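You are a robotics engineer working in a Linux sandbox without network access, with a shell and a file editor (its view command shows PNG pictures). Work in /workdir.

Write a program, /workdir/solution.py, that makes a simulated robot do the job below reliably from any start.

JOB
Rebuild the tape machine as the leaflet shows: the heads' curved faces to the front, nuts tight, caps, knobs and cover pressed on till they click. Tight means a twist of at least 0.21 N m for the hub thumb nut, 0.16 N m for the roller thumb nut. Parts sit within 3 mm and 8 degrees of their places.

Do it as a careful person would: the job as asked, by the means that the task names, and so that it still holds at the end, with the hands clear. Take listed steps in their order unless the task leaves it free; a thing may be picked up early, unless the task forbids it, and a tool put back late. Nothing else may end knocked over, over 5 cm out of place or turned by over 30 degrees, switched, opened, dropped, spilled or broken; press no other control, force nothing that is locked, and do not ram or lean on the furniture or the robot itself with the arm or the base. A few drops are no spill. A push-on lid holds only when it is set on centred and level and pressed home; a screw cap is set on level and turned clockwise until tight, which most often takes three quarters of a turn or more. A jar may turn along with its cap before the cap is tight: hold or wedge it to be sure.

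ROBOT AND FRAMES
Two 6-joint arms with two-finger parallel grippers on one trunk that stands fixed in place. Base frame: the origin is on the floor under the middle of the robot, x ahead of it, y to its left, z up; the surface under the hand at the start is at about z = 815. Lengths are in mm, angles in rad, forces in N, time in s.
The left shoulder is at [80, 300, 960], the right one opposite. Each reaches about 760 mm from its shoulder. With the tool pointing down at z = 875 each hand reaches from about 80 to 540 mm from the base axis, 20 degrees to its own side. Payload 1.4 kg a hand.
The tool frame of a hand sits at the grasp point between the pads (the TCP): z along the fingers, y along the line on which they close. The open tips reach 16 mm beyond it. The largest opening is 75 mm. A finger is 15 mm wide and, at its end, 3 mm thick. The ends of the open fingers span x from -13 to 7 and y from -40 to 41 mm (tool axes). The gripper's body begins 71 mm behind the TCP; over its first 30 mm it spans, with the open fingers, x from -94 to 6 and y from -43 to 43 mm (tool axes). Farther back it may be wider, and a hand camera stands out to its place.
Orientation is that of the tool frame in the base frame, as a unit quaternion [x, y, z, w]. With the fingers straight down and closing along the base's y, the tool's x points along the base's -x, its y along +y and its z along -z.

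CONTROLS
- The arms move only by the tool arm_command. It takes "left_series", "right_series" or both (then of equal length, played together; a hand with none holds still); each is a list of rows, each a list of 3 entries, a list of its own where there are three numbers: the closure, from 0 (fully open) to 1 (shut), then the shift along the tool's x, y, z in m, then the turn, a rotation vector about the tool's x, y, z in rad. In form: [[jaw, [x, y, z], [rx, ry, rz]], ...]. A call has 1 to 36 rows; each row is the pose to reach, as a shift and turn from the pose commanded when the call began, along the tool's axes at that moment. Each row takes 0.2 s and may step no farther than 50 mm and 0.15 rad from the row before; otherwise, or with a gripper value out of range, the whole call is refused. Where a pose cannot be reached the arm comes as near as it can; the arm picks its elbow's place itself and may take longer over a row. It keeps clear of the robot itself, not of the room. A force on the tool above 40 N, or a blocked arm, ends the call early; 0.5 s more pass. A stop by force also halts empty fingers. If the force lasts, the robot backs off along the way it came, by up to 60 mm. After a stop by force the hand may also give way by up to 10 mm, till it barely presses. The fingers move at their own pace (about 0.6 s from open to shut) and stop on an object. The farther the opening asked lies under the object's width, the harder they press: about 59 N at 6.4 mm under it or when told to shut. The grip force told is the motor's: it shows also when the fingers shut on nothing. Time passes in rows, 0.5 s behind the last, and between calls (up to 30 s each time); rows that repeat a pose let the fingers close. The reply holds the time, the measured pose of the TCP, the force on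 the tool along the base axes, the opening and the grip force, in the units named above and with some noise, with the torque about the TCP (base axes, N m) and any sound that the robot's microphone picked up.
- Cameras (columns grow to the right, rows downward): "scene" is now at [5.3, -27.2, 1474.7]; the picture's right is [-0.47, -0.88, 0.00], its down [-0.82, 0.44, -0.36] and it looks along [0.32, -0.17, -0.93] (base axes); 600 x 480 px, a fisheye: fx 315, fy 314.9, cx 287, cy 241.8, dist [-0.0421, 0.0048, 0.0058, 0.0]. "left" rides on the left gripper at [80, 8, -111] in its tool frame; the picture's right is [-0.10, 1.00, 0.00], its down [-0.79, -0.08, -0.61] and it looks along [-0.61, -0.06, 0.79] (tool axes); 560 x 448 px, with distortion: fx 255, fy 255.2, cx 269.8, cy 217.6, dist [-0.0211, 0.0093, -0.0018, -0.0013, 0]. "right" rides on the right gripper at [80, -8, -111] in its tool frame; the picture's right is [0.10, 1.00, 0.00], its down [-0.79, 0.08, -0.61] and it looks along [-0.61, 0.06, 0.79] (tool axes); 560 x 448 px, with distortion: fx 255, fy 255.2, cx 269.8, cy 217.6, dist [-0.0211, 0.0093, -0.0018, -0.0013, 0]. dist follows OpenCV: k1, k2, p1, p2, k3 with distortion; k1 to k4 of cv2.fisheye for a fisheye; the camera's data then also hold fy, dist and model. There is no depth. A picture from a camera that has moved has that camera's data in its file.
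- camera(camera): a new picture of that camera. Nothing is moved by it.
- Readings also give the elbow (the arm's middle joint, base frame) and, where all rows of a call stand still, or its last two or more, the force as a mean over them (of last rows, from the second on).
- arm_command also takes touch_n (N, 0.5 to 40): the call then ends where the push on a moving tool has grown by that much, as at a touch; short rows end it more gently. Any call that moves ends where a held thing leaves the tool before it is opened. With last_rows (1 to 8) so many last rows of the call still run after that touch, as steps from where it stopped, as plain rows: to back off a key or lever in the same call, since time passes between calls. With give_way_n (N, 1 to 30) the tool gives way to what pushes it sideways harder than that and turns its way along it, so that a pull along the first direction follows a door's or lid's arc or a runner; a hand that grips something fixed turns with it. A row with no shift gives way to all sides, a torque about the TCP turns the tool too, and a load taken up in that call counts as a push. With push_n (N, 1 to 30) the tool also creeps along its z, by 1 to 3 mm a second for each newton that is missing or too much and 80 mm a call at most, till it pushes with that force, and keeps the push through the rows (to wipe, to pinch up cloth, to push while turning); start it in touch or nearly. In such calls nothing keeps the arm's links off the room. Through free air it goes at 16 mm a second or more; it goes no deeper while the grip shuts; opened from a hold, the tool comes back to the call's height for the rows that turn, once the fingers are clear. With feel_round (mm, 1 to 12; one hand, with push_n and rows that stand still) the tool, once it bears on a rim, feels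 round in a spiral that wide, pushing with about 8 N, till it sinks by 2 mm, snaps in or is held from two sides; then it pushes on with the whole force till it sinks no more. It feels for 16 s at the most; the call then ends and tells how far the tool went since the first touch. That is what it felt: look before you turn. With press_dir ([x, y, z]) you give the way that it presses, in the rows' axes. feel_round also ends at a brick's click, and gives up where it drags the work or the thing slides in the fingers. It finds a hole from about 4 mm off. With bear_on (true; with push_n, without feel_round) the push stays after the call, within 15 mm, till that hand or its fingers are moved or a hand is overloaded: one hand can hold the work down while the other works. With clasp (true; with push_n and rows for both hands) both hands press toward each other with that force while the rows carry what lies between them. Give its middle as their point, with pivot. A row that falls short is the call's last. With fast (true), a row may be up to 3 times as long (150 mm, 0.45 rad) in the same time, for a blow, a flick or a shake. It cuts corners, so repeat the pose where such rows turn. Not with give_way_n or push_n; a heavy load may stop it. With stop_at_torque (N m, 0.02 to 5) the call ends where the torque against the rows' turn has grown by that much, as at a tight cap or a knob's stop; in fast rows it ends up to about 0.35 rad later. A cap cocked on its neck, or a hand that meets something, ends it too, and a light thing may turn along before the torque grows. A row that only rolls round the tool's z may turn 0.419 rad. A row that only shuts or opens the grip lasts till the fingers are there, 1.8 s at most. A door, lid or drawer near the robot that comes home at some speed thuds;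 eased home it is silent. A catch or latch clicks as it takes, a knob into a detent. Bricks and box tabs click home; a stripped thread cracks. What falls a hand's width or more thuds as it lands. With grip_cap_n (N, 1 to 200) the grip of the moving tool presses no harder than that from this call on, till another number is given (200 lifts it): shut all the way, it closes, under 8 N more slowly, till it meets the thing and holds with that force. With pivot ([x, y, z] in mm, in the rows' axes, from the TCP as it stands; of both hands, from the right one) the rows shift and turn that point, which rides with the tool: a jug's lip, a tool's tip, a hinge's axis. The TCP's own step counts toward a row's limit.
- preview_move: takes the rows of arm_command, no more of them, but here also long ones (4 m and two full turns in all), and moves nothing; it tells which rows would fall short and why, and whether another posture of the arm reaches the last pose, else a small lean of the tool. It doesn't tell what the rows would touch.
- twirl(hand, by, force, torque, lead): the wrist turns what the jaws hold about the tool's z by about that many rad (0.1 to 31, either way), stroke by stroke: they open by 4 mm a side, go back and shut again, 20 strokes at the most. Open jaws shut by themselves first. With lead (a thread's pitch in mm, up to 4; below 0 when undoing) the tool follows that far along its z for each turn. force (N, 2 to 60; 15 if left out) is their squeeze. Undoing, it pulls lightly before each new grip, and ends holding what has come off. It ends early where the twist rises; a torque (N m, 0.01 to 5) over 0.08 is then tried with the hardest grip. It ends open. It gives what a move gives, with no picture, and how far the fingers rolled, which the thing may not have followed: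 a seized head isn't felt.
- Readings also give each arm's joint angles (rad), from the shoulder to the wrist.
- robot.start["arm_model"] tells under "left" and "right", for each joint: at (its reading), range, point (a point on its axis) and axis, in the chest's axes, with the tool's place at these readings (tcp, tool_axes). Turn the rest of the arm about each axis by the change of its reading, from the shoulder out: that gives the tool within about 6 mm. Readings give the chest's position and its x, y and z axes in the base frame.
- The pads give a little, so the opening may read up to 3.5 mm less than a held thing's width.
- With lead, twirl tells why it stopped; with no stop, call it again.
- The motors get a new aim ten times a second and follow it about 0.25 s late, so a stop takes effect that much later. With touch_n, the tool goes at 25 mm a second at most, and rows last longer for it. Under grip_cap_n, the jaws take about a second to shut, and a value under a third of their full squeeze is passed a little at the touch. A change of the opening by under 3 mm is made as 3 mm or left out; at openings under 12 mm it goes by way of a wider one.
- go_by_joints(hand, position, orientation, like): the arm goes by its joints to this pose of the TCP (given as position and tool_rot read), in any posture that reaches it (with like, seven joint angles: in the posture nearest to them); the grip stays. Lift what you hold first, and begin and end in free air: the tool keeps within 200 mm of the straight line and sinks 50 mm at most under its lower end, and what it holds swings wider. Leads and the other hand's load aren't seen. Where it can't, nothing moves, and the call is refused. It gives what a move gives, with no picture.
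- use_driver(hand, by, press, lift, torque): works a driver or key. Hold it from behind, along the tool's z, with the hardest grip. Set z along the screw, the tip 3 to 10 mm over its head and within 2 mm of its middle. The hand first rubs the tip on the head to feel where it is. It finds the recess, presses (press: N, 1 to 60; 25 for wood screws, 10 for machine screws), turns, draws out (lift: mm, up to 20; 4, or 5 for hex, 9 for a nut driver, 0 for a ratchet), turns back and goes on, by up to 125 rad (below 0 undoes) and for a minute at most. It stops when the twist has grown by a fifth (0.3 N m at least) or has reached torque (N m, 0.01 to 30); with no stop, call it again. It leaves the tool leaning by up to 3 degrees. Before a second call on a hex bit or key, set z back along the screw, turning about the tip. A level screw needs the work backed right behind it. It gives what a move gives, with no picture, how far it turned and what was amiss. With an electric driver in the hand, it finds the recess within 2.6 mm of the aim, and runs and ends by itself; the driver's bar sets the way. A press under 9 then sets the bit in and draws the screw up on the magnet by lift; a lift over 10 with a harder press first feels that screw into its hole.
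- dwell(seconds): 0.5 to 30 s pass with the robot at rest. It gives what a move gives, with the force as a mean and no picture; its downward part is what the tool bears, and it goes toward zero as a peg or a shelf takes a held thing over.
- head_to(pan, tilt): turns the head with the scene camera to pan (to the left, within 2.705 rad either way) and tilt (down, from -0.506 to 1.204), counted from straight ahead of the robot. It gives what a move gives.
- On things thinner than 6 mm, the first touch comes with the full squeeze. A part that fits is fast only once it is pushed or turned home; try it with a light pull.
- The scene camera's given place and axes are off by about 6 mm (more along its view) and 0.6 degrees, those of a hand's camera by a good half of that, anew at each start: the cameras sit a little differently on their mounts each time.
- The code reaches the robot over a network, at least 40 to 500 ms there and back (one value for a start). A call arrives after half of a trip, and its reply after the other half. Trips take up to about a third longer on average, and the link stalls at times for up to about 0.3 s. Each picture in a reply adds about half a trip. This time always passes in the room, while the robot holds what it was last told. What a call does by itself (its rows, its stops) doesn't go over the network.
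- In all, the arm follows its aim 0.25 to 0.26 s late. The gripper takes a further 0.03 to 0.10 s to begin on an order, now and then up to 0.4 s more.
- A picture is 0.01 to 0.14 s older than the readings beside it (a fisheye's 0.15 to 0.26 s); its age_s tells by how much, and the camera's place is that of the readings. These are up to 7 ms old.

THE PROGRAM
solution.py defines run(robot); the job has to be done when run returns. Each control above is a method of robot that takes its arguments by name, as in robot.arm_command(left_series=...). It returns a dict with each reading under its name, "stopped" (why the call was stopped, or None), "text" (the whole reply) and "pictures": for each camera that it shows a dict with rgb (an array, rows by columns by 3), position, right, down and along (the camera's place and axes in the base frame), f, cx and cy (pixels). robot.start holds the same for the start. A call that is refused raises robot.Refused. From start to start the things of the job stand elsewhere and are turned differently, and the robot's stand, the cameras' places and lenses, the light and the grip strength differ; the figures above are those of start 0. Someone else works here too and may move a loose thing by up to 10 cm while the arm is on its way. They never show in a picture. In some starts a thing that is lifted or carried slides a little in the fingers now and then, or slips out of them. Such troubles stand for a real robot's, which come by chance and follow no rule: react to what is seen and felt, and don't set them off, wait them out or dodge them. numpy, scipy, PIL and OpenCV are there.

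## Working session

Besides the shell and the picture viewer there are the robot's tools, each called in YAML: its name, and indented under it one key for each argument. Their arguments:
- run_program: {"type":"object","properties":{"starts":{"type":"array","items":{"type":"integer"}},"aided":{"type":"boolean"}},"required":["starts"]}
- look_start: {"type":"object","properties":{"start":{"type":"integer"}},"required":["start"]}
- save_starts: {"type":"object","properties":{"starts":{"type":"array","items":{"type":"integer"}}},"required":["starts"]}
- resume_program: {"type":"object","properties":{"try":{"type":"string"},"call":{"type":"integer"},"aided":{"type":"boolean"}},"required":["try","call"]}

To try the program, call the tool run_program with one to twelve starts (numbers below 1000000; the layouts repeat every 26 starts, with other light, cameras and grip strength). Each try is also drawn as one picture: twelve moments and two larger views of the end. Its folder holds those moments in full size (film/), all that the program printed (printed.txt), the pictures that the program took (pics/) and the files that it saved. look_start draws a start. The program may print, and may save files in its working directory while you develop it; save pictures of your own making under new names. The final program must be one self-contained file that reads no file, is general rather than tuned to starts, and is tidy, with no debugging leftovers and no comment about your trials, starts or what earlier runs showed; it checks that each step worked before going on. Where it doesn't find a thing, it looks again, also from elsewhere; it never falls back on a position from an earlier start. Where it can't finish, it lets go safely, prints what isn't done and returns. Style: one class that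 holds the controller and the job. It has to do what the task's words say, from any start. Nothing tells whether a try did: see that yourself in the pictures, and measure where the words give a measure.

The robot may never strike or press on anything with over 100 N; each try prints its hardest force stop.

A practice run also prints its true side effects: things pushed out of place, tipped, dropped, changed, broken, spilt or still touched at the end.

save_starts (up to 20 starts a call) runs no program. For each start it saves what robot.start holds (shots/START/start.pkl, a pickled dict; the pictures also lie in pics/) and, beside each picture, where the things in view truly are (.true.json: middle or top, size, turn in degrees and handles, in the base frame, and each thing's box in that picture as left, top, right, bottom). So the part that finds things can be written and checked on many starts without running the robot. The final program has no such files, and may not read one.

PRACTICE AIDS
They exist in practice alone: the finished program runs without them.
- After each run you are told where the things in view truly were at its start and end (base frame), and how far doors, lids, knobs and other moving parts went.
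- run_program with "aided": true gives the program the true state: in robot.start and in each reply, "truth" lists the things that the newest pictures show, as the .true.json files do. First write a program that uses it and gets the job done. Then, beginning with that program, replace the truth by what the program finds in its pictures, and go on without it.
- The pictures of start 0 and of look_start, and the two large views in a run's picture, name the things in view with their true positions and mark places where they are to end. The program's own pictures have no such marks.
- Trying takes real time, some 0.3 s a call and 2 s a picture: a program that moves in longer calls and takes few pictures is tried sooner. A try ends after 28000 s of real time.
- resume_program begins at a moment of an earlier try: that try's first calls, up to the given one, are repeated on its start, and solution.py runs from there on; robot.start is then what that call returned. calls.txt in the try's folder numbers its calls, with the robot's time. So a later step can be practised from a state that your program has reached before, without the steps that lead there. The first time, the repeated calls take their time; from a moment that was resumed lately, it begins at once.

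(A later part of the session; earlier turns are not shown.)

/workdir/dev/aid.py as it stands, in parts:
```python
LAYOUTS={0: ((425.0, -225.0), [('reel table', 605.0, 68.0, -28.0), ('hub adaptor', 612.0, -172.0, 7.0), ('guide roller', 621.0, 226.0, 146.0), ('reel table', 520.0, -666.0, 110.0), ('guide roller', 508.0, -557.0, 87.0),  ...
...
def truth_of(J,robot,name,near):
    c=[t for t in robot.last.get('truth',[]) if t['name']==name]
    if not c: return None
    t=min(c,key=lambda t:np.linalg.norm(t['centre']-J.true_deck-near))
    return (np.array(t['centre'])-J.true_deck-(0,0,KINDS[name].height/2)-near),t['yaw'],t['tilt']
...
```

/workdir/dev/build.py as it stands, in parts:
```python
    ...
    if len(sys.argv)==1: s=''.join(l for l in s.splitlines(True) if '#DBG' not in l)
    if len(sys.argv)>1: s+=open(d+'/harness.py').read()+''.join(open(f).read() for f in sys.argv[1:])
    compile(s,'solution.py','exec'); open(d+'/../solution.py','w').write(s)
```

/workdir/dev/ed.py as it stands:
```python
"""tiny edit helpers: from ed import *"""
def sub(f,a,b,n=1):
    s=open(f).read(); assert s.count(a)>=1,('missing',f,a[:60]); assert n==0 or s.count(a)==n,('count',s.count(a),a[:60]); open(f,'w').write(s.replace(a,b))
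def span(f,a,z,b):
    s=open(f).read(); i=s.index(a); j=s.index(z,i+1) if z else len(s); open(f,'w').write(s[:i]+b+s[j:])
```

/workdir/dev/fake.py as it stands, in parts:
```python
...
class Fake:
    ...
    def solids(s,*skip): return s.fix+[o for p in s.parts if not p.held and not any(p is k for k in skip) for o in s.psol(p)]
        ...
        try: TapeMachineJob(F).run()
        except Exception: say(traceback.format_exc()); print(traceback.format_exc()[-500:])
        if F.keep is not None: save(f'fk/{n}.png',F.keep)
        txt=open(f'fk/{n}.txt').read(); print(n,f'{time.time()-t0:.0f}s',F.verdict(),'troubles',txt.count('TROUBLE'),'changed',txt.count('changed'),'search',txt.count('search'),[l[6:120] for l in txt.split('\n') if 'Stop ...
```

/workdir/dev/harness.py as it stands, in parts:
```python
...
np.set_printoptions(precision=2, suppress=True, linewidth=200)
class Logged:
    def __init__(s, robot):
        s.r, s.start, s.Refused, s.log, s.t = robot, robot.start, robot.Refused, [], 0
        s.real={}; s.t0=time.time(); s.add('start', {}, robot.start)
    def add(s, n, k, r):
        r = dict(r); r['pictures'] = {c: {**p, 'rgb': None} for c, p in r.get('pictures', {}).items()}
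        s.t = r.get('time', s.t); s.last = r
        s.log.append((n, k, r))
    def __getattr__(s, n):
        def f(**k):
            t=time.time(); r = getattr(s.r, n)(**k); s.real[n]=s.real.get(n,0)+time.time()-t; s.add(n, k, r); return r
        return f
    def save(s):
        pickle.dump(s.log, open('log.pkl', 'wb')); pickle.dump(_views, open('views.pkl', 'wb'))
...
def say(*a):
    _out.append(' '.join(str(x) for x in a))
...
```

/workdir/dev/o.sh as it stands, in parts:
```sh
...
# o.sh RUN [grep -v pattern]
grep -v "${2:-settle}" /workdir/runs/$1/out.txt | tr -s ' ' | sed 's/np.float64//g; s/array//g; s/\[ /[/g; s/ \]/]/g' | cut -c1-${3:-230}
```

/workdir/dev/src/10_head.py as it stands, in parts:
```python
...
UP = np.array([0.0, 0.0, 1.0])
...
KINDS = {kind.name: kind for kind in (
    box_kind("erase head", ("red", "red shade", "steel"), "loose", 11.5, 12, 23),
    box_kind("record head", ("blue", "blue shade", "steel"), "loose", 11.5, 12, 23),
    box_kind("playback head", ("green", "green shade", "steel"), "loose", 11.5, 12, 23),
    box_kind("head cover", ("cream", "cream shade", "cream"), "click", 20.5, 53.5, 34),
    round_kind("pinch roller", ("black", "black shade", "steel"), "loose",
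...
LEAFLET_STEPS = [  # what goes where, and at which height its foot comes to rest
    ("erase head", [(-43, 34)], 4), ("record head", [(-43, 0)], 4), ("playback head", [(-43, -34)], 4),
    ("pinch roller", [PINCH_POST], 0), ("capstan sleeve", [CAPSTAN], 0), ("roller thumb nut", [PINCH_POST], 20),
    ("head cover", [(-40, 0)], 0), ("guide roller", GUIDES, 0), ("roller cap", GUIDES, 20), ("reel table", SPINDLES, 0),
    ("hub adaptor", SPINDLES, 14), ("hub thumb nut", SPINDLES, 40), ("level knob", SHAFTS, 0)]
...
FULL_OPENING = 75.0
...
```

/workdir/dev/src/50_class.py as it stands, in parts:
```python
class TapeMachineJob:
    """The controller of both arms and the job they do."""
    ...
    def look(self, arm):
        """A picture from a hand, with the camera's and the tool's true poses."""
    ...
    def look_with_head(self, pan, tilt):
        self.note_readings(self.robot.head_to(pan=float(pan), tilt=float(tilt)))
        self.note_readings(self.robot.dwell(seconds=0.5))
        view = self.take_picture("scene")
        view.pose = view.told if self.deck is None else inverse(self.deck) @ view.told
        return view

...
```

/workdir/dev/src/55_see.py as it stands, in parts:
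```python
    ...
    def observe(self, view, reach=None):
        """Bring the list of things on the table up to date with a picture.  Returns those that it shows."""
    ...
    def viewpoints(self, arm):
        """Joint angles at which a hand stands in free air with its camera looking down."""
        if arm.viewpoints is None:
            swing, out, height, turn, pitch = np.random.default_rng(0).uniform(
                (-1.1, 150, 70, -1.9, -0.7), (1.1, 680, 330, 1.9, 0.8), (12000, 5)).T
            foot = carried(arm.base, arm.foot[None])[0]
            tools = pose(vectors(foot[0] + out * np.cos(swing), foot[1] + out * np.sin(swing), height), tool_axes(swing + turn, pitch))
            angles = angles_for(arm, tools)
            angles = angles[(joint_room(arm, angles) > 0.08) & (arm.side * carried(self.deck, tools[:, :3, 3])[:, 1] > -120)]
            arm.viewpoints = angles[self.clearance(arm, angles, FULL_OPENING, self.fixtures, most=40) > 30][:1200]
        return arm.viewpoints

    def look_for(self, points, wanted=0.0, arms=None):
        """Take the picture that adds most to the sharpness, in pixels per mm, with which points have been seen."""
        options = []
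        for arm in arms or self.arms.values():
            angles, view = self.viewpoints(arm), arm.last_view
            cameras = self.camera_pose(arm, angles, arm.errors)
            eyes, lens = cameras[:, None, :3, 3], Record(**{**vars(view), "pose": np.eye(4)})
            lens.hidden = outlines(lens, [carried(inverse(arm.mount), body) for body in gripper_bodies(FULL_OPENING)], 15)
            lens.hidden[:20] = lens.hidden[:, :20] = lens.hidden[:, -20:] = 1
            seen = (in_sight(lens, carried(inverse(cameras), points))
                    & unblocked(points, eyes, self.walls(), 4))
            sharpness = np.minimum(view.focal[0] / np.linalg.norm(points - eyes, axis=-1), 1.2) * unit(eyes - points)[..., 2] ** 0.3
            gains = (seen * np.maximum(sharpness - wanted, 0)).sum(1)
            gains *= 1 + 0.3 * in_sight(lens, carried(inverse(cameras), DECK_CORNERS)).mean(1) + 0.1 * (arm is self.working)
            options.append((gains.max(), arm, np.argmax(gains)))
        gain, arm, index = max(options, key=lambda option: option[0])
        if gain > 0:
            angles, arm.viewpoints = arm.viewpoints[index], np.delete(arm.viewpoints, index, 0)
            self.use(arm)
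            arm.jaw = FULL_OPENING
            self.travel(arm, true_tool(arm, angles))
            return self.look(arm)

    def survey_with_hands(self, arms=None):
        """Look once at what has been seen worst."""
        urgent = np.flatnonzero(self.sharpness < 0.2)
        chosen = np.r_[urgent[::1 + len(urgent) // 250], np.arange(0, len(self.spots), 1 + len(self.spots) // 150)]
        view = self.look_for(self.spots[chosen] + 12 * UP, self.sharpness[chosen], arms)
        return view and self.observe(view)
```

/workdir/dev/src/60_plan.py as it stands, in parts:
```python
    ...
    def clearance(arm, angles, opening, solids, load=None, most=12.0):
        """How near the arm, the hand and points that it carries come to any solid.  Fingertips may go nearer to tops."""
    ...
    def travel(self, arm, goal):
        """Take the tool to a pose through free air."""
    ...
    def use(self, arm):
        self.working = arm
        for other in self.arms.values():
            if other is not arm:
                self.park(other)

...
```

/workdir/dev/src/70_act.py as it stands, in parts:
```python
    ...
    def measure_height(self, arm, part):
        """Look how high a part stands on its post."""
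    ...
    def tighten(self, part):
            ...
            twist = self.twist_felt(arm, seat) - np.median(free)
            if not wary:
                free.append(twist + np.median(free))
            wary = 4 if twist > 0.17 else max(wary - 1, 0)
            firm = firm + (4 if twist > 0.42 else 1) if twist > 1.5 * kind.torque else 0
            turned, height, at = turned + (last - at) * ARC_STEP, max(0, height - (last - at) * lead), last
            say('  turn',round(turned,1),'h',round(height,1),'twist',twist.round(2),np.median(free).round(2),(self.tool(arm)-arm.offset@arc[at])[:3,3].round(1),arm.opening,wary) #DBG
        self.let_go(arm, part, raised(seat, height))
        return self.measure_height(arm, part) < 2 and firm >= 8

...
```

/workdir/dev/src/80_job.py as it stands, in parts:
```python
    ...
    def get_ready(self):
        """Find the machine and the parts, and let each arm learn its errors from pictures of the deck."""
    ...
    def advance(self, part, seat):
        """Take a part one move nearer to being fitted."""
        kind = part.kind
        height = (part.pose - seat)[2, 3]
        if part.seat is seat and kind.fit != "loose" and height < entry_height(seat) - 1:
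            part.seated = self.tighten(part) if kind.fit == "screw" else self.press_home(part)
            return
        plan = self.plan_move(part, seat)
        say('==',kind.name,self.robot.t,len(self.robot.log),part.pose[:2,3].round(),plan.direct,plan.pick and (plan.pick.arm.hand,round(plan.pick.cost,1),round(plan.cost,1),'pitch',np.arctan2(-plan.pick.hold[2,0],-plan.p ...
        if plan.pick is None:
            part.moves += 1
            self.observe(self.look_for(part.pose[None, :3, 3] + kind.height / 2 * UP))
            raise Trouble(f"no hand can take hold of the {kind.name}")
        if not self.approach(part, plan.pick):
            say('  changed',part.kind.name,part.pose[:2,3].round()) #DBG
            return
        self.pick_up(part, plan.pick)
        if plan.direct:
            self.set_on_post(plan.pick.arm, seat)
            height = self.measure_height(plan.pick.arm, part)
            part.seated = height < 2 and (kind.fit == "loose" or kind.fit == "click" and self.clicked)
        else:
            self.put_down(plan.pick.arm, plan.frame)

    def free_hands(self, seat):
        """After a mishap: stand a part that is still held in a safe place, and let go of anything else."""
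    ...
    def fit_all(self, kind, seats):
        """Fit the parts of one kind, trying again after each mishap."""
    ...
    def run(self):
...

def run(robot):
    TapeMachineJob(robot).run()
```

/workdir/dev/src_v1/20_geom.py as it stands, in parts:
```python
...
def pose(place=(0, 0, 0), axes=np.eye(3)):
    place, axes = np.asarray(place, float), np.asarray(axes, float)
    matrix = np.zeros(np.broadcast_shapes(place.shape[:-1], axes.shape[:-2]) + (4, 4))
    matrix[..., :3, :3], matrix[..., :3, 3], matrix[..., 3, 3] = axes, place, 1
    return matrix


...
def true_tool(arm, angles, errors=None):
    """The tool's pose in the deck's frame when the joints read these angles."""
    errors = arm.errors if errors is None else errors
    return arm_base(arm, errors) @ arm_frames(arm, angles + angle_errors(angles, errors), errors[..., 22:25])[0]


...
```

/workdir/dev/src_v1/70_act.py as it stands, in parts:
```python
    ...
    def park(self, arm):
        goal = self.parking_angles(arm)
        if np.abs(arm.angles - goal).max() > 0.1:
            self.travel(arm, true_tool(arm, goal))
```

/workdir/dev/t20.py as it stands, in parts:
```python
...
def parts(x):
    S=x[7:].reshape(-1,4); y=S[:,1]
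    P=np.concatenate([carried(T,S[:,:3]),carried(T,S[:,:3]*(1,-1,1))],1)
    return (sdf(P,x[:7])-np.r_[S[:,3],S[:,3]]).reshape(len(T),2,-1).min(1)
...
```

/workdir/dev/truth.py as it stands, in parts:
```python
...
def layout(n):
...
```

```bash
cd /workdir/dev; python3 - <<'E'
from ed import *
sub('src/80_job.py','''part.seated = height < 2 and (kind.fit == "loose" or kind.fit == "click" and self.clicked)''','''part.seated = height < 4.5 and kind.fit == "loose" or height < 2.5 and kind.fit == "click" and self.clicked''')
sub('src/70_act.py',"return self.measure_height(arm, part) < 2 and firm >= 8","return self.measure_height(arm, part) < 2.5 and firm >= 8")
sub('harness.py',"def run(robot):","def run(robot):")
sub('harness.py',"s.add(n, k, r); return r","s.add(n, k, r)\n            if s.t>LIMIT: raise TimeUp()\n            return r")
sub('harness.py',"class Logged:","LIMIT=1700\nclass TimeUp(BaseException): pass\nclass Logged:")
sub('harness.py',"    except Exception:\n","    except TimeUp: say('TIME UP'); print('time up')\n    except Exception:\n")
E
cat > e8.py <<'E'
def check(J,part):
    t=truth_of(J,J.robot,part.kind.name,part.seat[:3,3]); return '' if t is None else f'T{t[0].round()} {t[2]}'
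TapeMachineJob.check=check
def report(J):
    n,d,T=J.layout; out=[]; used=set()
    for name,x,y,yaw in T:
        if name not in KINDS: continue
        c=np.array([x,y])-d; e,j=min((np.linalg.norm(p.pose[:2,3]-c),j) for j,p in enumerate(J.parts)); p=J.parts[j]
        if e>25: out.append(f"MISS {name}{c.astype(int)}"); continue
        used.add(j)
        if p.kind.name!=name: out.append(f"{name}->{p.kind.name}")
        elif e>12: out.append(f"off {name} {e:.0f}")
    return '; '.join(out+[f'EXTRA {p.kind.name}{p.pose[:2,3].astype(int)}' for j,p in enumerate(J.parts) if j not in used])
def set_layout(J,robot):
    T=robot.start['truth']
    n=max(LAYOUTS,key=lambda n:sum(any(t['name']==u[0] and abs(t['centre'][0]-u[1])+abs(t['centre'][1]-u[2])<4 for u in LAYOUTS[n][1]) for t in T))
    d,T=LAYOUTS[n]; d=np.array((d[0]-1,d[1]-3)); J.true_deck=np.r_[d,815.]; J.layout=(n,d,T)
def experiment(robot):
    global print
    real=print; print=lambda *a:None
    J=TapeMachineJob(robot); set_layout(J,robot); J.get_ready(); say('READY',robot.t,J.layout[0],report(J)); bad=[]
    for name,places,height in LEAFLET_STEPS:
        if any(places==b or name=='head cover' and abs(b[0][0]+43)<1 for b in bad): continue
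        seats=[pose((*p,height)) for p in places]
        try: J.fit_all(KINDS[name],seats)
        except Exception as e:
            say('FAILED',name,e if isinstance(e,Trouble) else traceback.format_exc()); real('FAILED',name,str(e)[:60]); bad.append(places)
            with suppress(Exception): J.free_hands(seats[0])
    for a in J.arms.values(): J.park(a)
    J.look_with_head(np.arctan2(*J.deck[1::-1,3]),1.0); say('END',robot.t)
E
(OMP_NUM_THREADS=1 python3 fake.py -e sdm 0 1 > a.txt 2>&1 &); OMP_NUM_THREADS=1 timeout 570 python3 fake.py -e sdm 15 17; cat a.txt
```

```text
hineJob(F).run()
         ~~~~~~~~~~~~~~~~~~~~~^^
  File "src", line 1881, in run
  File "src", line 1788, in get_ready
  File "src", line 1231, in survey_with_hands
  File "src", line 1218, in look_for
    return umr_maximum(a, axis, None, out, keepdims, initial, where)
ValueError: zero-size array to reduction operation maximum which has no identity

15 23s sim 49s calls 9 pics 10 bad 19 bumps 0 [] troubles 0 changed 0 search 0 []
hineJob(F).run()
         ~~~~~~~~~~~~~~~~~~~~~^^
  File "src", line 1881, in run
  File "src", line 1788, in get_ready
  File "src", line 1231, in survey_with_hands
  File "src", line 1218, in look_for
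    return umr_maximum(a, axis, None, out, keepdims, initial, where)
ValueError: zero-size array to reduction operation maximum which has no identity

17 22s sim 48s calls 9 pics 10 bad 19 bumps 0 [] troubles 0 changed 0 search 0 []
hineJob(F).run()
         ~~~~~~~~~~~~~~~~~~~~~^^
  File "src", line 1881, in run
  File "src", line 1788, in get_ready
  File "src", line 1231, in survey_with_hands
  File "src", line 1218, in look_for
    return umr_maximum(a, axis, None, out, keepdims, initial, where)
ValueError: zero-size array to reduction operation maximum which has no identity

0 20s sim 48s calls 9 pics 10 bad 19 bumps 0 [] troubles 0 changed 0 search 0 []
hineJob(F).run()
         ~~~~~~~~~~~~~~~~~~~~~^^
  File "src", line 1881, in run
  File "src", line 1788, in get_ready
  File "src", line 1231, in survey_with_hands
  File "src", line 1218, in look_for
    return umr_maximum(a, axis, None, out, keepdims, initial, where)
ValueError: zero-size array to reduction operation maximum which has no identity

1 20s sim 48s calls 9 pics 10 bad 19 bumps 0 [] troubles 0 changed 0 search 0 []
```

```bash
cd /workdir/dev; python3 - <<'E'
from ed import *
f='src/55_see.py'
sub(f,"self.fixtures, most=40) > 30][:1200]","self.fixtures, most=40) > 22][:1500]")
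span(f,"            options.append((gains.max()","    def survey_with_hands",'''            best = np.argsort(-gains)[:60]
            best = best[np.argmax(self.clearance(arm, angles[best], FULL_OPENING, self.solids(), most=20) > 15)]
            options.append((gains[best], arm, best))
        _, arm, index = max(options, key=lambda option: option[0])
        angles, arm.viewpoints = arm.viewpoints[index], np.delete(arm.viewpoints, index, 0)
        self.use(arm)
        arm.jaw = FULL_OPENING
        self.travel(arm, true_tool(arm, angles))
        return self.look(arm)

''')
span(f,"        view = self.look_for(self.spots[chosen]",None,"        self.observe(self.look_for(self.spots[chosen] + 12 * UP, self.sharpness[chosen]))\n")
sub(f,"def survey_with_hands(self, arms=None):","def survey_with_hands(self):")
E
(OMP_NUM_THREADS=1 python3 fake.py -e sdm 0 1 > a.txt 2>&1 &); OMP_NUM_THREADS=1 timeout 575 python3 fake.py -e sdm 15 17; cat a.txt
```

```text
15 256s sim 642s calls 181 pics 95 bad 17 bumps 4 ['-2@90', '-2@92', '-2@92', '-3@92'] troubles 15 changed 6 search 13 ['Stopped: a playback head could not be fitted.  Not done: playback head, pinch roller, capstan sleeve, roller thumb']
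17 93s sim 142s calls 43 pics 30 bad 18 bumps 0 [] troubles 1 changed 11 search 0 ['Stopped: a record head could not be fitted.  Not done: record head, playback head, pinch roller, capstan sleeve, r']
0 139s sim 475s calls 128 pics 72 bad 15 bumps 0 [] troubles 1 changed 1 search 30 ['Stopped: no capstan sleeve was found.  Not done: capstan sleeve, roller thumb nut, head cover, guide roller, rolle']
1 194s sim 399s calls 99 pics 67 bad 17 bumps 0 [] troubles 1 changed 3 search 31 ['Stopped: no playback head was found.  Not done: playback head, pinch roller, capstan sleeve, roller thumb nut, hea']
```

```bash
cd /workdir/dev; f() { grep -v 'settle\|peck\|turn \|home\|PRINT' fk/$1.txt | sed 's/np.float64//g; s/  */ /g' | cut -c1-140; }; f 17 | tail -22; echo; f 0 | grep -B12 -A8 'drop' | head -30; echo; f 1 | grep -v ' search .* [1-9][0-9] ' | tail -32|head -24; echo; f 15 | sed -n 8,45p
```

```text
 changed record head [-39. 332.]
== record head 104.20000000000064 59 [-39. 332.] True ('left', (0.1), (0.2), 'pitch', (0.0), '')
 [moved] guide roller [-30.93 513.4 ]
 measure 61 False [2.5 1.9 1.8] [ 0.3 2.3 -3.4 -0. -0. ] 105 105
 changed record head [-44. 334.]
== record head 106.00000000000065 61 [-44. 334.] True ('left', (0.1), (3.0), 'pitch', (0.1), '')
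 measure 63 False [2.6 1.9 1.6] [ 1. 2. -2.9 0.1 -0. ] 71 105
 changed record head [-39. 332.]
== record head 107.80000000000067 63 [-39. 332.] True ('left', (0.1), (0.2), 'pitch', (0.0), '')
 measure 65 False [2.5 1.9 1.8] [ 0.3 2.3 -3.4 -0. -0. ] 105 105
 changed record head [-44. 334.]
== record head 109.60000000000068 65 [-44. 334.] True ('left', (0.1), (3.0), 'pitch', (0.1), '')
 measure 67 False [2.6 1.9 1.6] [ 1.2 2. -3.2 0. -0. ] 96 129
 changed record head [-39. 332.]
== record head 111.40000000000069 67 [-39. 332.] True ('left', (0.1), (0.2), 'pitch', (0.0), '')
 measure 69 False [2.5 1.9 1.8] [ 0.8 1.6 -3.2 0. -0. ] 72 105
 measure 72 False [2.7 2. 1.9] [ 0.4 0.4 -1.8 0. -0. ] 72 105
 down [-0.13 1.07 -3.28]
 grip 21.64112069989784 23.0 [-0.06 0.37 -0.05]
 held 75 True [ 0.2 -1.2 -0.5] [ 0.2 0.6 0.7 -0.4] 41 105
 TROUBLE 128.20000000000084 the record head does not sit well in the fingers
 held 78 True [ 12.3 -0.7 -14.2] [-0.1 0.1 1.2 -0.9] 44 105


 IN erase head 4 sight [-0.05 0.79 -0.61] across [-1. -0.] middle [-0.03 0.53] landed [-0.02 1.06 1.79] top -0.72
 height 68 True -0.0 felt 0.0 [ 0. -0.1] 103 105 
== record head 125.60000000000075 68 [-175. 195.] True ('right', (1.2), (1.6), 'pitch', (0.1), '')
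 measure 70 False [0.4 0.8 0.8] [-0.5 0.6 -0. -0. -0. ] 104 105
 measure 74 False [0.6 1.2 0.7] [-0.1 -0.2 0.1 -0. 0. ] 87 87
 down [-1.26 -2.54 -2.18]
 grip 21.55860473810411 23.0 [ 0.57 -0.62 0.02]
 held 77 True [ 0. -0.1 0. ] [ 0.1 -0.1 0.3 0. ] 69 105
 IN record head 3 sight [-0.05 0.6 -0.8 ] across [-1. -0.01] middle [-0.03 0.33] landed [-0. -0.53 1.19] top -0.64
 height 83 True -0.2 felt 0.0 [-0.1 0. ] 104 105 
== playback head 155.7999999999999 83 [ 67. 231.] False ('left', (0.6), (7.5), 'pitch', (0.7), '')
 measure 88 False [4.7 6.9 7.9] [ 0.5 -5.5 -2.2 -0. -0. ] 74 107
 changed playback head [ 72. 233.]
== playback head 169.39999999999938 88 [ 72. 233.] False ('left', (0.6), (7.5), 'pitch', (0.7), '')
 measure 90 True [0.7 0.4 0.1] [ 0.6 -2.9 -0.1 0. -0. ] 72 107
 measure 93 False [2.2 2. 1.7] [ 0.8 -1.4 -0.5 -0. -0. ] 71 107
 down [ 0.44 -1.08 -2.28]
 grip 21.638881498083784 23.0 [ 0.02 -0.91 1.27]
 held 96 True [ 6.4 0.7 -4.9] [-1.7 24.7 -3.1 -0.7] 66 107
== playback head 188.7999999999988 98 [-101. 170.] True ('right', (0.2), (0.5), 'pitch', (-0.1), '')
 measure 102 True [0.2 0.3 0.3] [-0.4 3.6 -0. 0.3 -0. ] 28 107
 changed playback head [-101. 170.]
 search playback head 0 2866
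 search playback head 1 583

== erase head 74.60000000000035 40 [112. 213.] False ('left', (11.1), (17.4), 'pitch', (0.0), 'blind')
 measure 42 True [0.2 0.1 0.1] [-1.8 9.1 -0. -0.1 0. ] 11 71
 measure 44 True [0.1 0.1 0.3] [-3.8 -2.7 -0. -0. -0. ] 12 31
 measure 47 True [0.1 0.1 0.2] [0. 0. 0. 0. 0.] 0 0
 down [-2.2 1.1 -1.89]
 [bump] -1.6 [117. 218. -53.] 50.23401876276773
 grip 0.0 33.2 [-0.76 0.52 0.13]
 [bump] -1.6 [117. 218. -53.] 50.23401876276773
 [bump] -1.6 [117. 218. -53.] 50.23401876276773
 [bump] -3.4 [114. 218. -50.] 50.23401876276773
 TROUBLE 92.60000000000052 what the fingers met is not as wide as the erase head
 search erase head 0 7418
== erase head 109.8000000000006 61 [-94. 293.] True ('left', (0.0), (0.1), 'pitch', (0.0), '')
 measure 63 False [1.9 0.4 0.3] [ 0.4 0. -0.2 -0. -0. ] 71 107
 changed erase head [-101. 295.]
== erase head 113.40000000000063 63 [-101. 295.] True ('left', (0.3), (0.4), 'pitch', (0.2), '')
 measure 65 False [2.6 1.4 1.2] [ 0.5 -1.8 -1.4 0. -0. ] 90 91
 changed erase head [-97. 293.]
== erase head 117.40000000000067 65 [-97. 293.] True ('left', (0.0), (0.1), 'pitch', (0.0), '')
 measure 67 False [0.8 0.3 0.3] [ 0. 0.3 -0.2 -0. -0. ] 71 105
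 changed erase head [-96. 296.]
== erase head 121.40000000000072 67 [-96. 296.] True ('left', (0.2), (0.4), 'pitch', (0.2), '')
 measure 69 False [2.1 1.3 1. ] [ 0.4 -1.4 -1.3 0. -0. ] 89 91
 changed erase head [-95. 293.]
== erase head 125.40000000000076 69 [-95. 293.] True ('left', (0.0), (0.1), 'pitch', (0.0), '')
 measure 71 False [0.8 0.3 0.3] [ 0.3 0.1 -0.2 -0. -0. ] 71 106
 changed erase head [-95. 295.]
== erase head 129.40000000000072 71 [-95. 295.] True ('left', (0.2), (0.4), 'pitch', (0.2), '')
 measure 73 False [1.8 1.3 0.9] [ 0.5 -1.3 -1.3 0. -0. ] 90 91
 changed erase head [-93. 293.]
== erase head 133.40000000000057 73 [-93. 293.] True ('left', (0.0), (0.1), 'pitch', (0.0), '')
 measure 75 True [0.8 0.3 0.3] [ 0.4 -0.4 -0.2 0. -0. ] 102 105
 measure 78 False [1.8 1.1 0.8] [ 0.3 0.1 -1.3 0. -0. ] 103 105
 down [-1.77 -1.4 -2.71]
 grip 21.892882794597995 23.0 [-0.02 0.01 0.05]
 [drop] [ 0. -0. 1.] [-120.13 321.56 -75. ]
 TROUBLE 147.00000000000017 the held thing left the tool
 search erase head 0 4940
```

```bash
cd /workdir; ls dev dev/src; wc -l dev/src/*
```

```text
dev:
a.txt
aid.py
b.txt
build.py
c.py
cache
cam.py
det0.pkl
det1.pkl
e1.py
e2.py
e3.py
e4.py
e5.py
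e6.py
e7.py
e8.py
ed.py
fake.py
fk
harness.py
kin.py
layouts.pkl
lib.py
m.png
m1.png
mont.py
o.sh
ov.py
show.py
simplan.py
src
src_v1
t1.py
t10.py
t11.py
t12.py
t13.py
t14.py
t15.py
t16.py
t17.py
t18.py
t19.py
t2.py
t20.py
t21.py
t22.py
t23.py
t24.py
t25.py
t26.py
t27.py
t28.py
t3.py
t30.py
t31.py
t32.py
t33.py
t34.py
t35.py
t36.py
t37.py
t38.py
t39.py
t4.py
t40.py
t41.py
t42.py
t5.py
t6.py
t7.py
t8.py
t9.py
tones.pkl
track.py
truth.py
views.py

dev/src:
10_head.py
20_geom.py
30_cam.py
40_models.py
45_find.py
50_class.py
55_see.py
60_plan.py
70_act.py
80_job.py
   119 dev/src/10_head.py
   149 dev/src/20_geom.py
   171 dev/src/30_cam.py
   215 dev/src/40_models.py
   193 dev/src/45_find.py
   268 dev/src/50_class.py
   117 dev/src/55_see.py
   180 dev/src/60_plan.py
   352 dev/src/70_act.py
   131 dev/src/80_job.py
  1895 total
```

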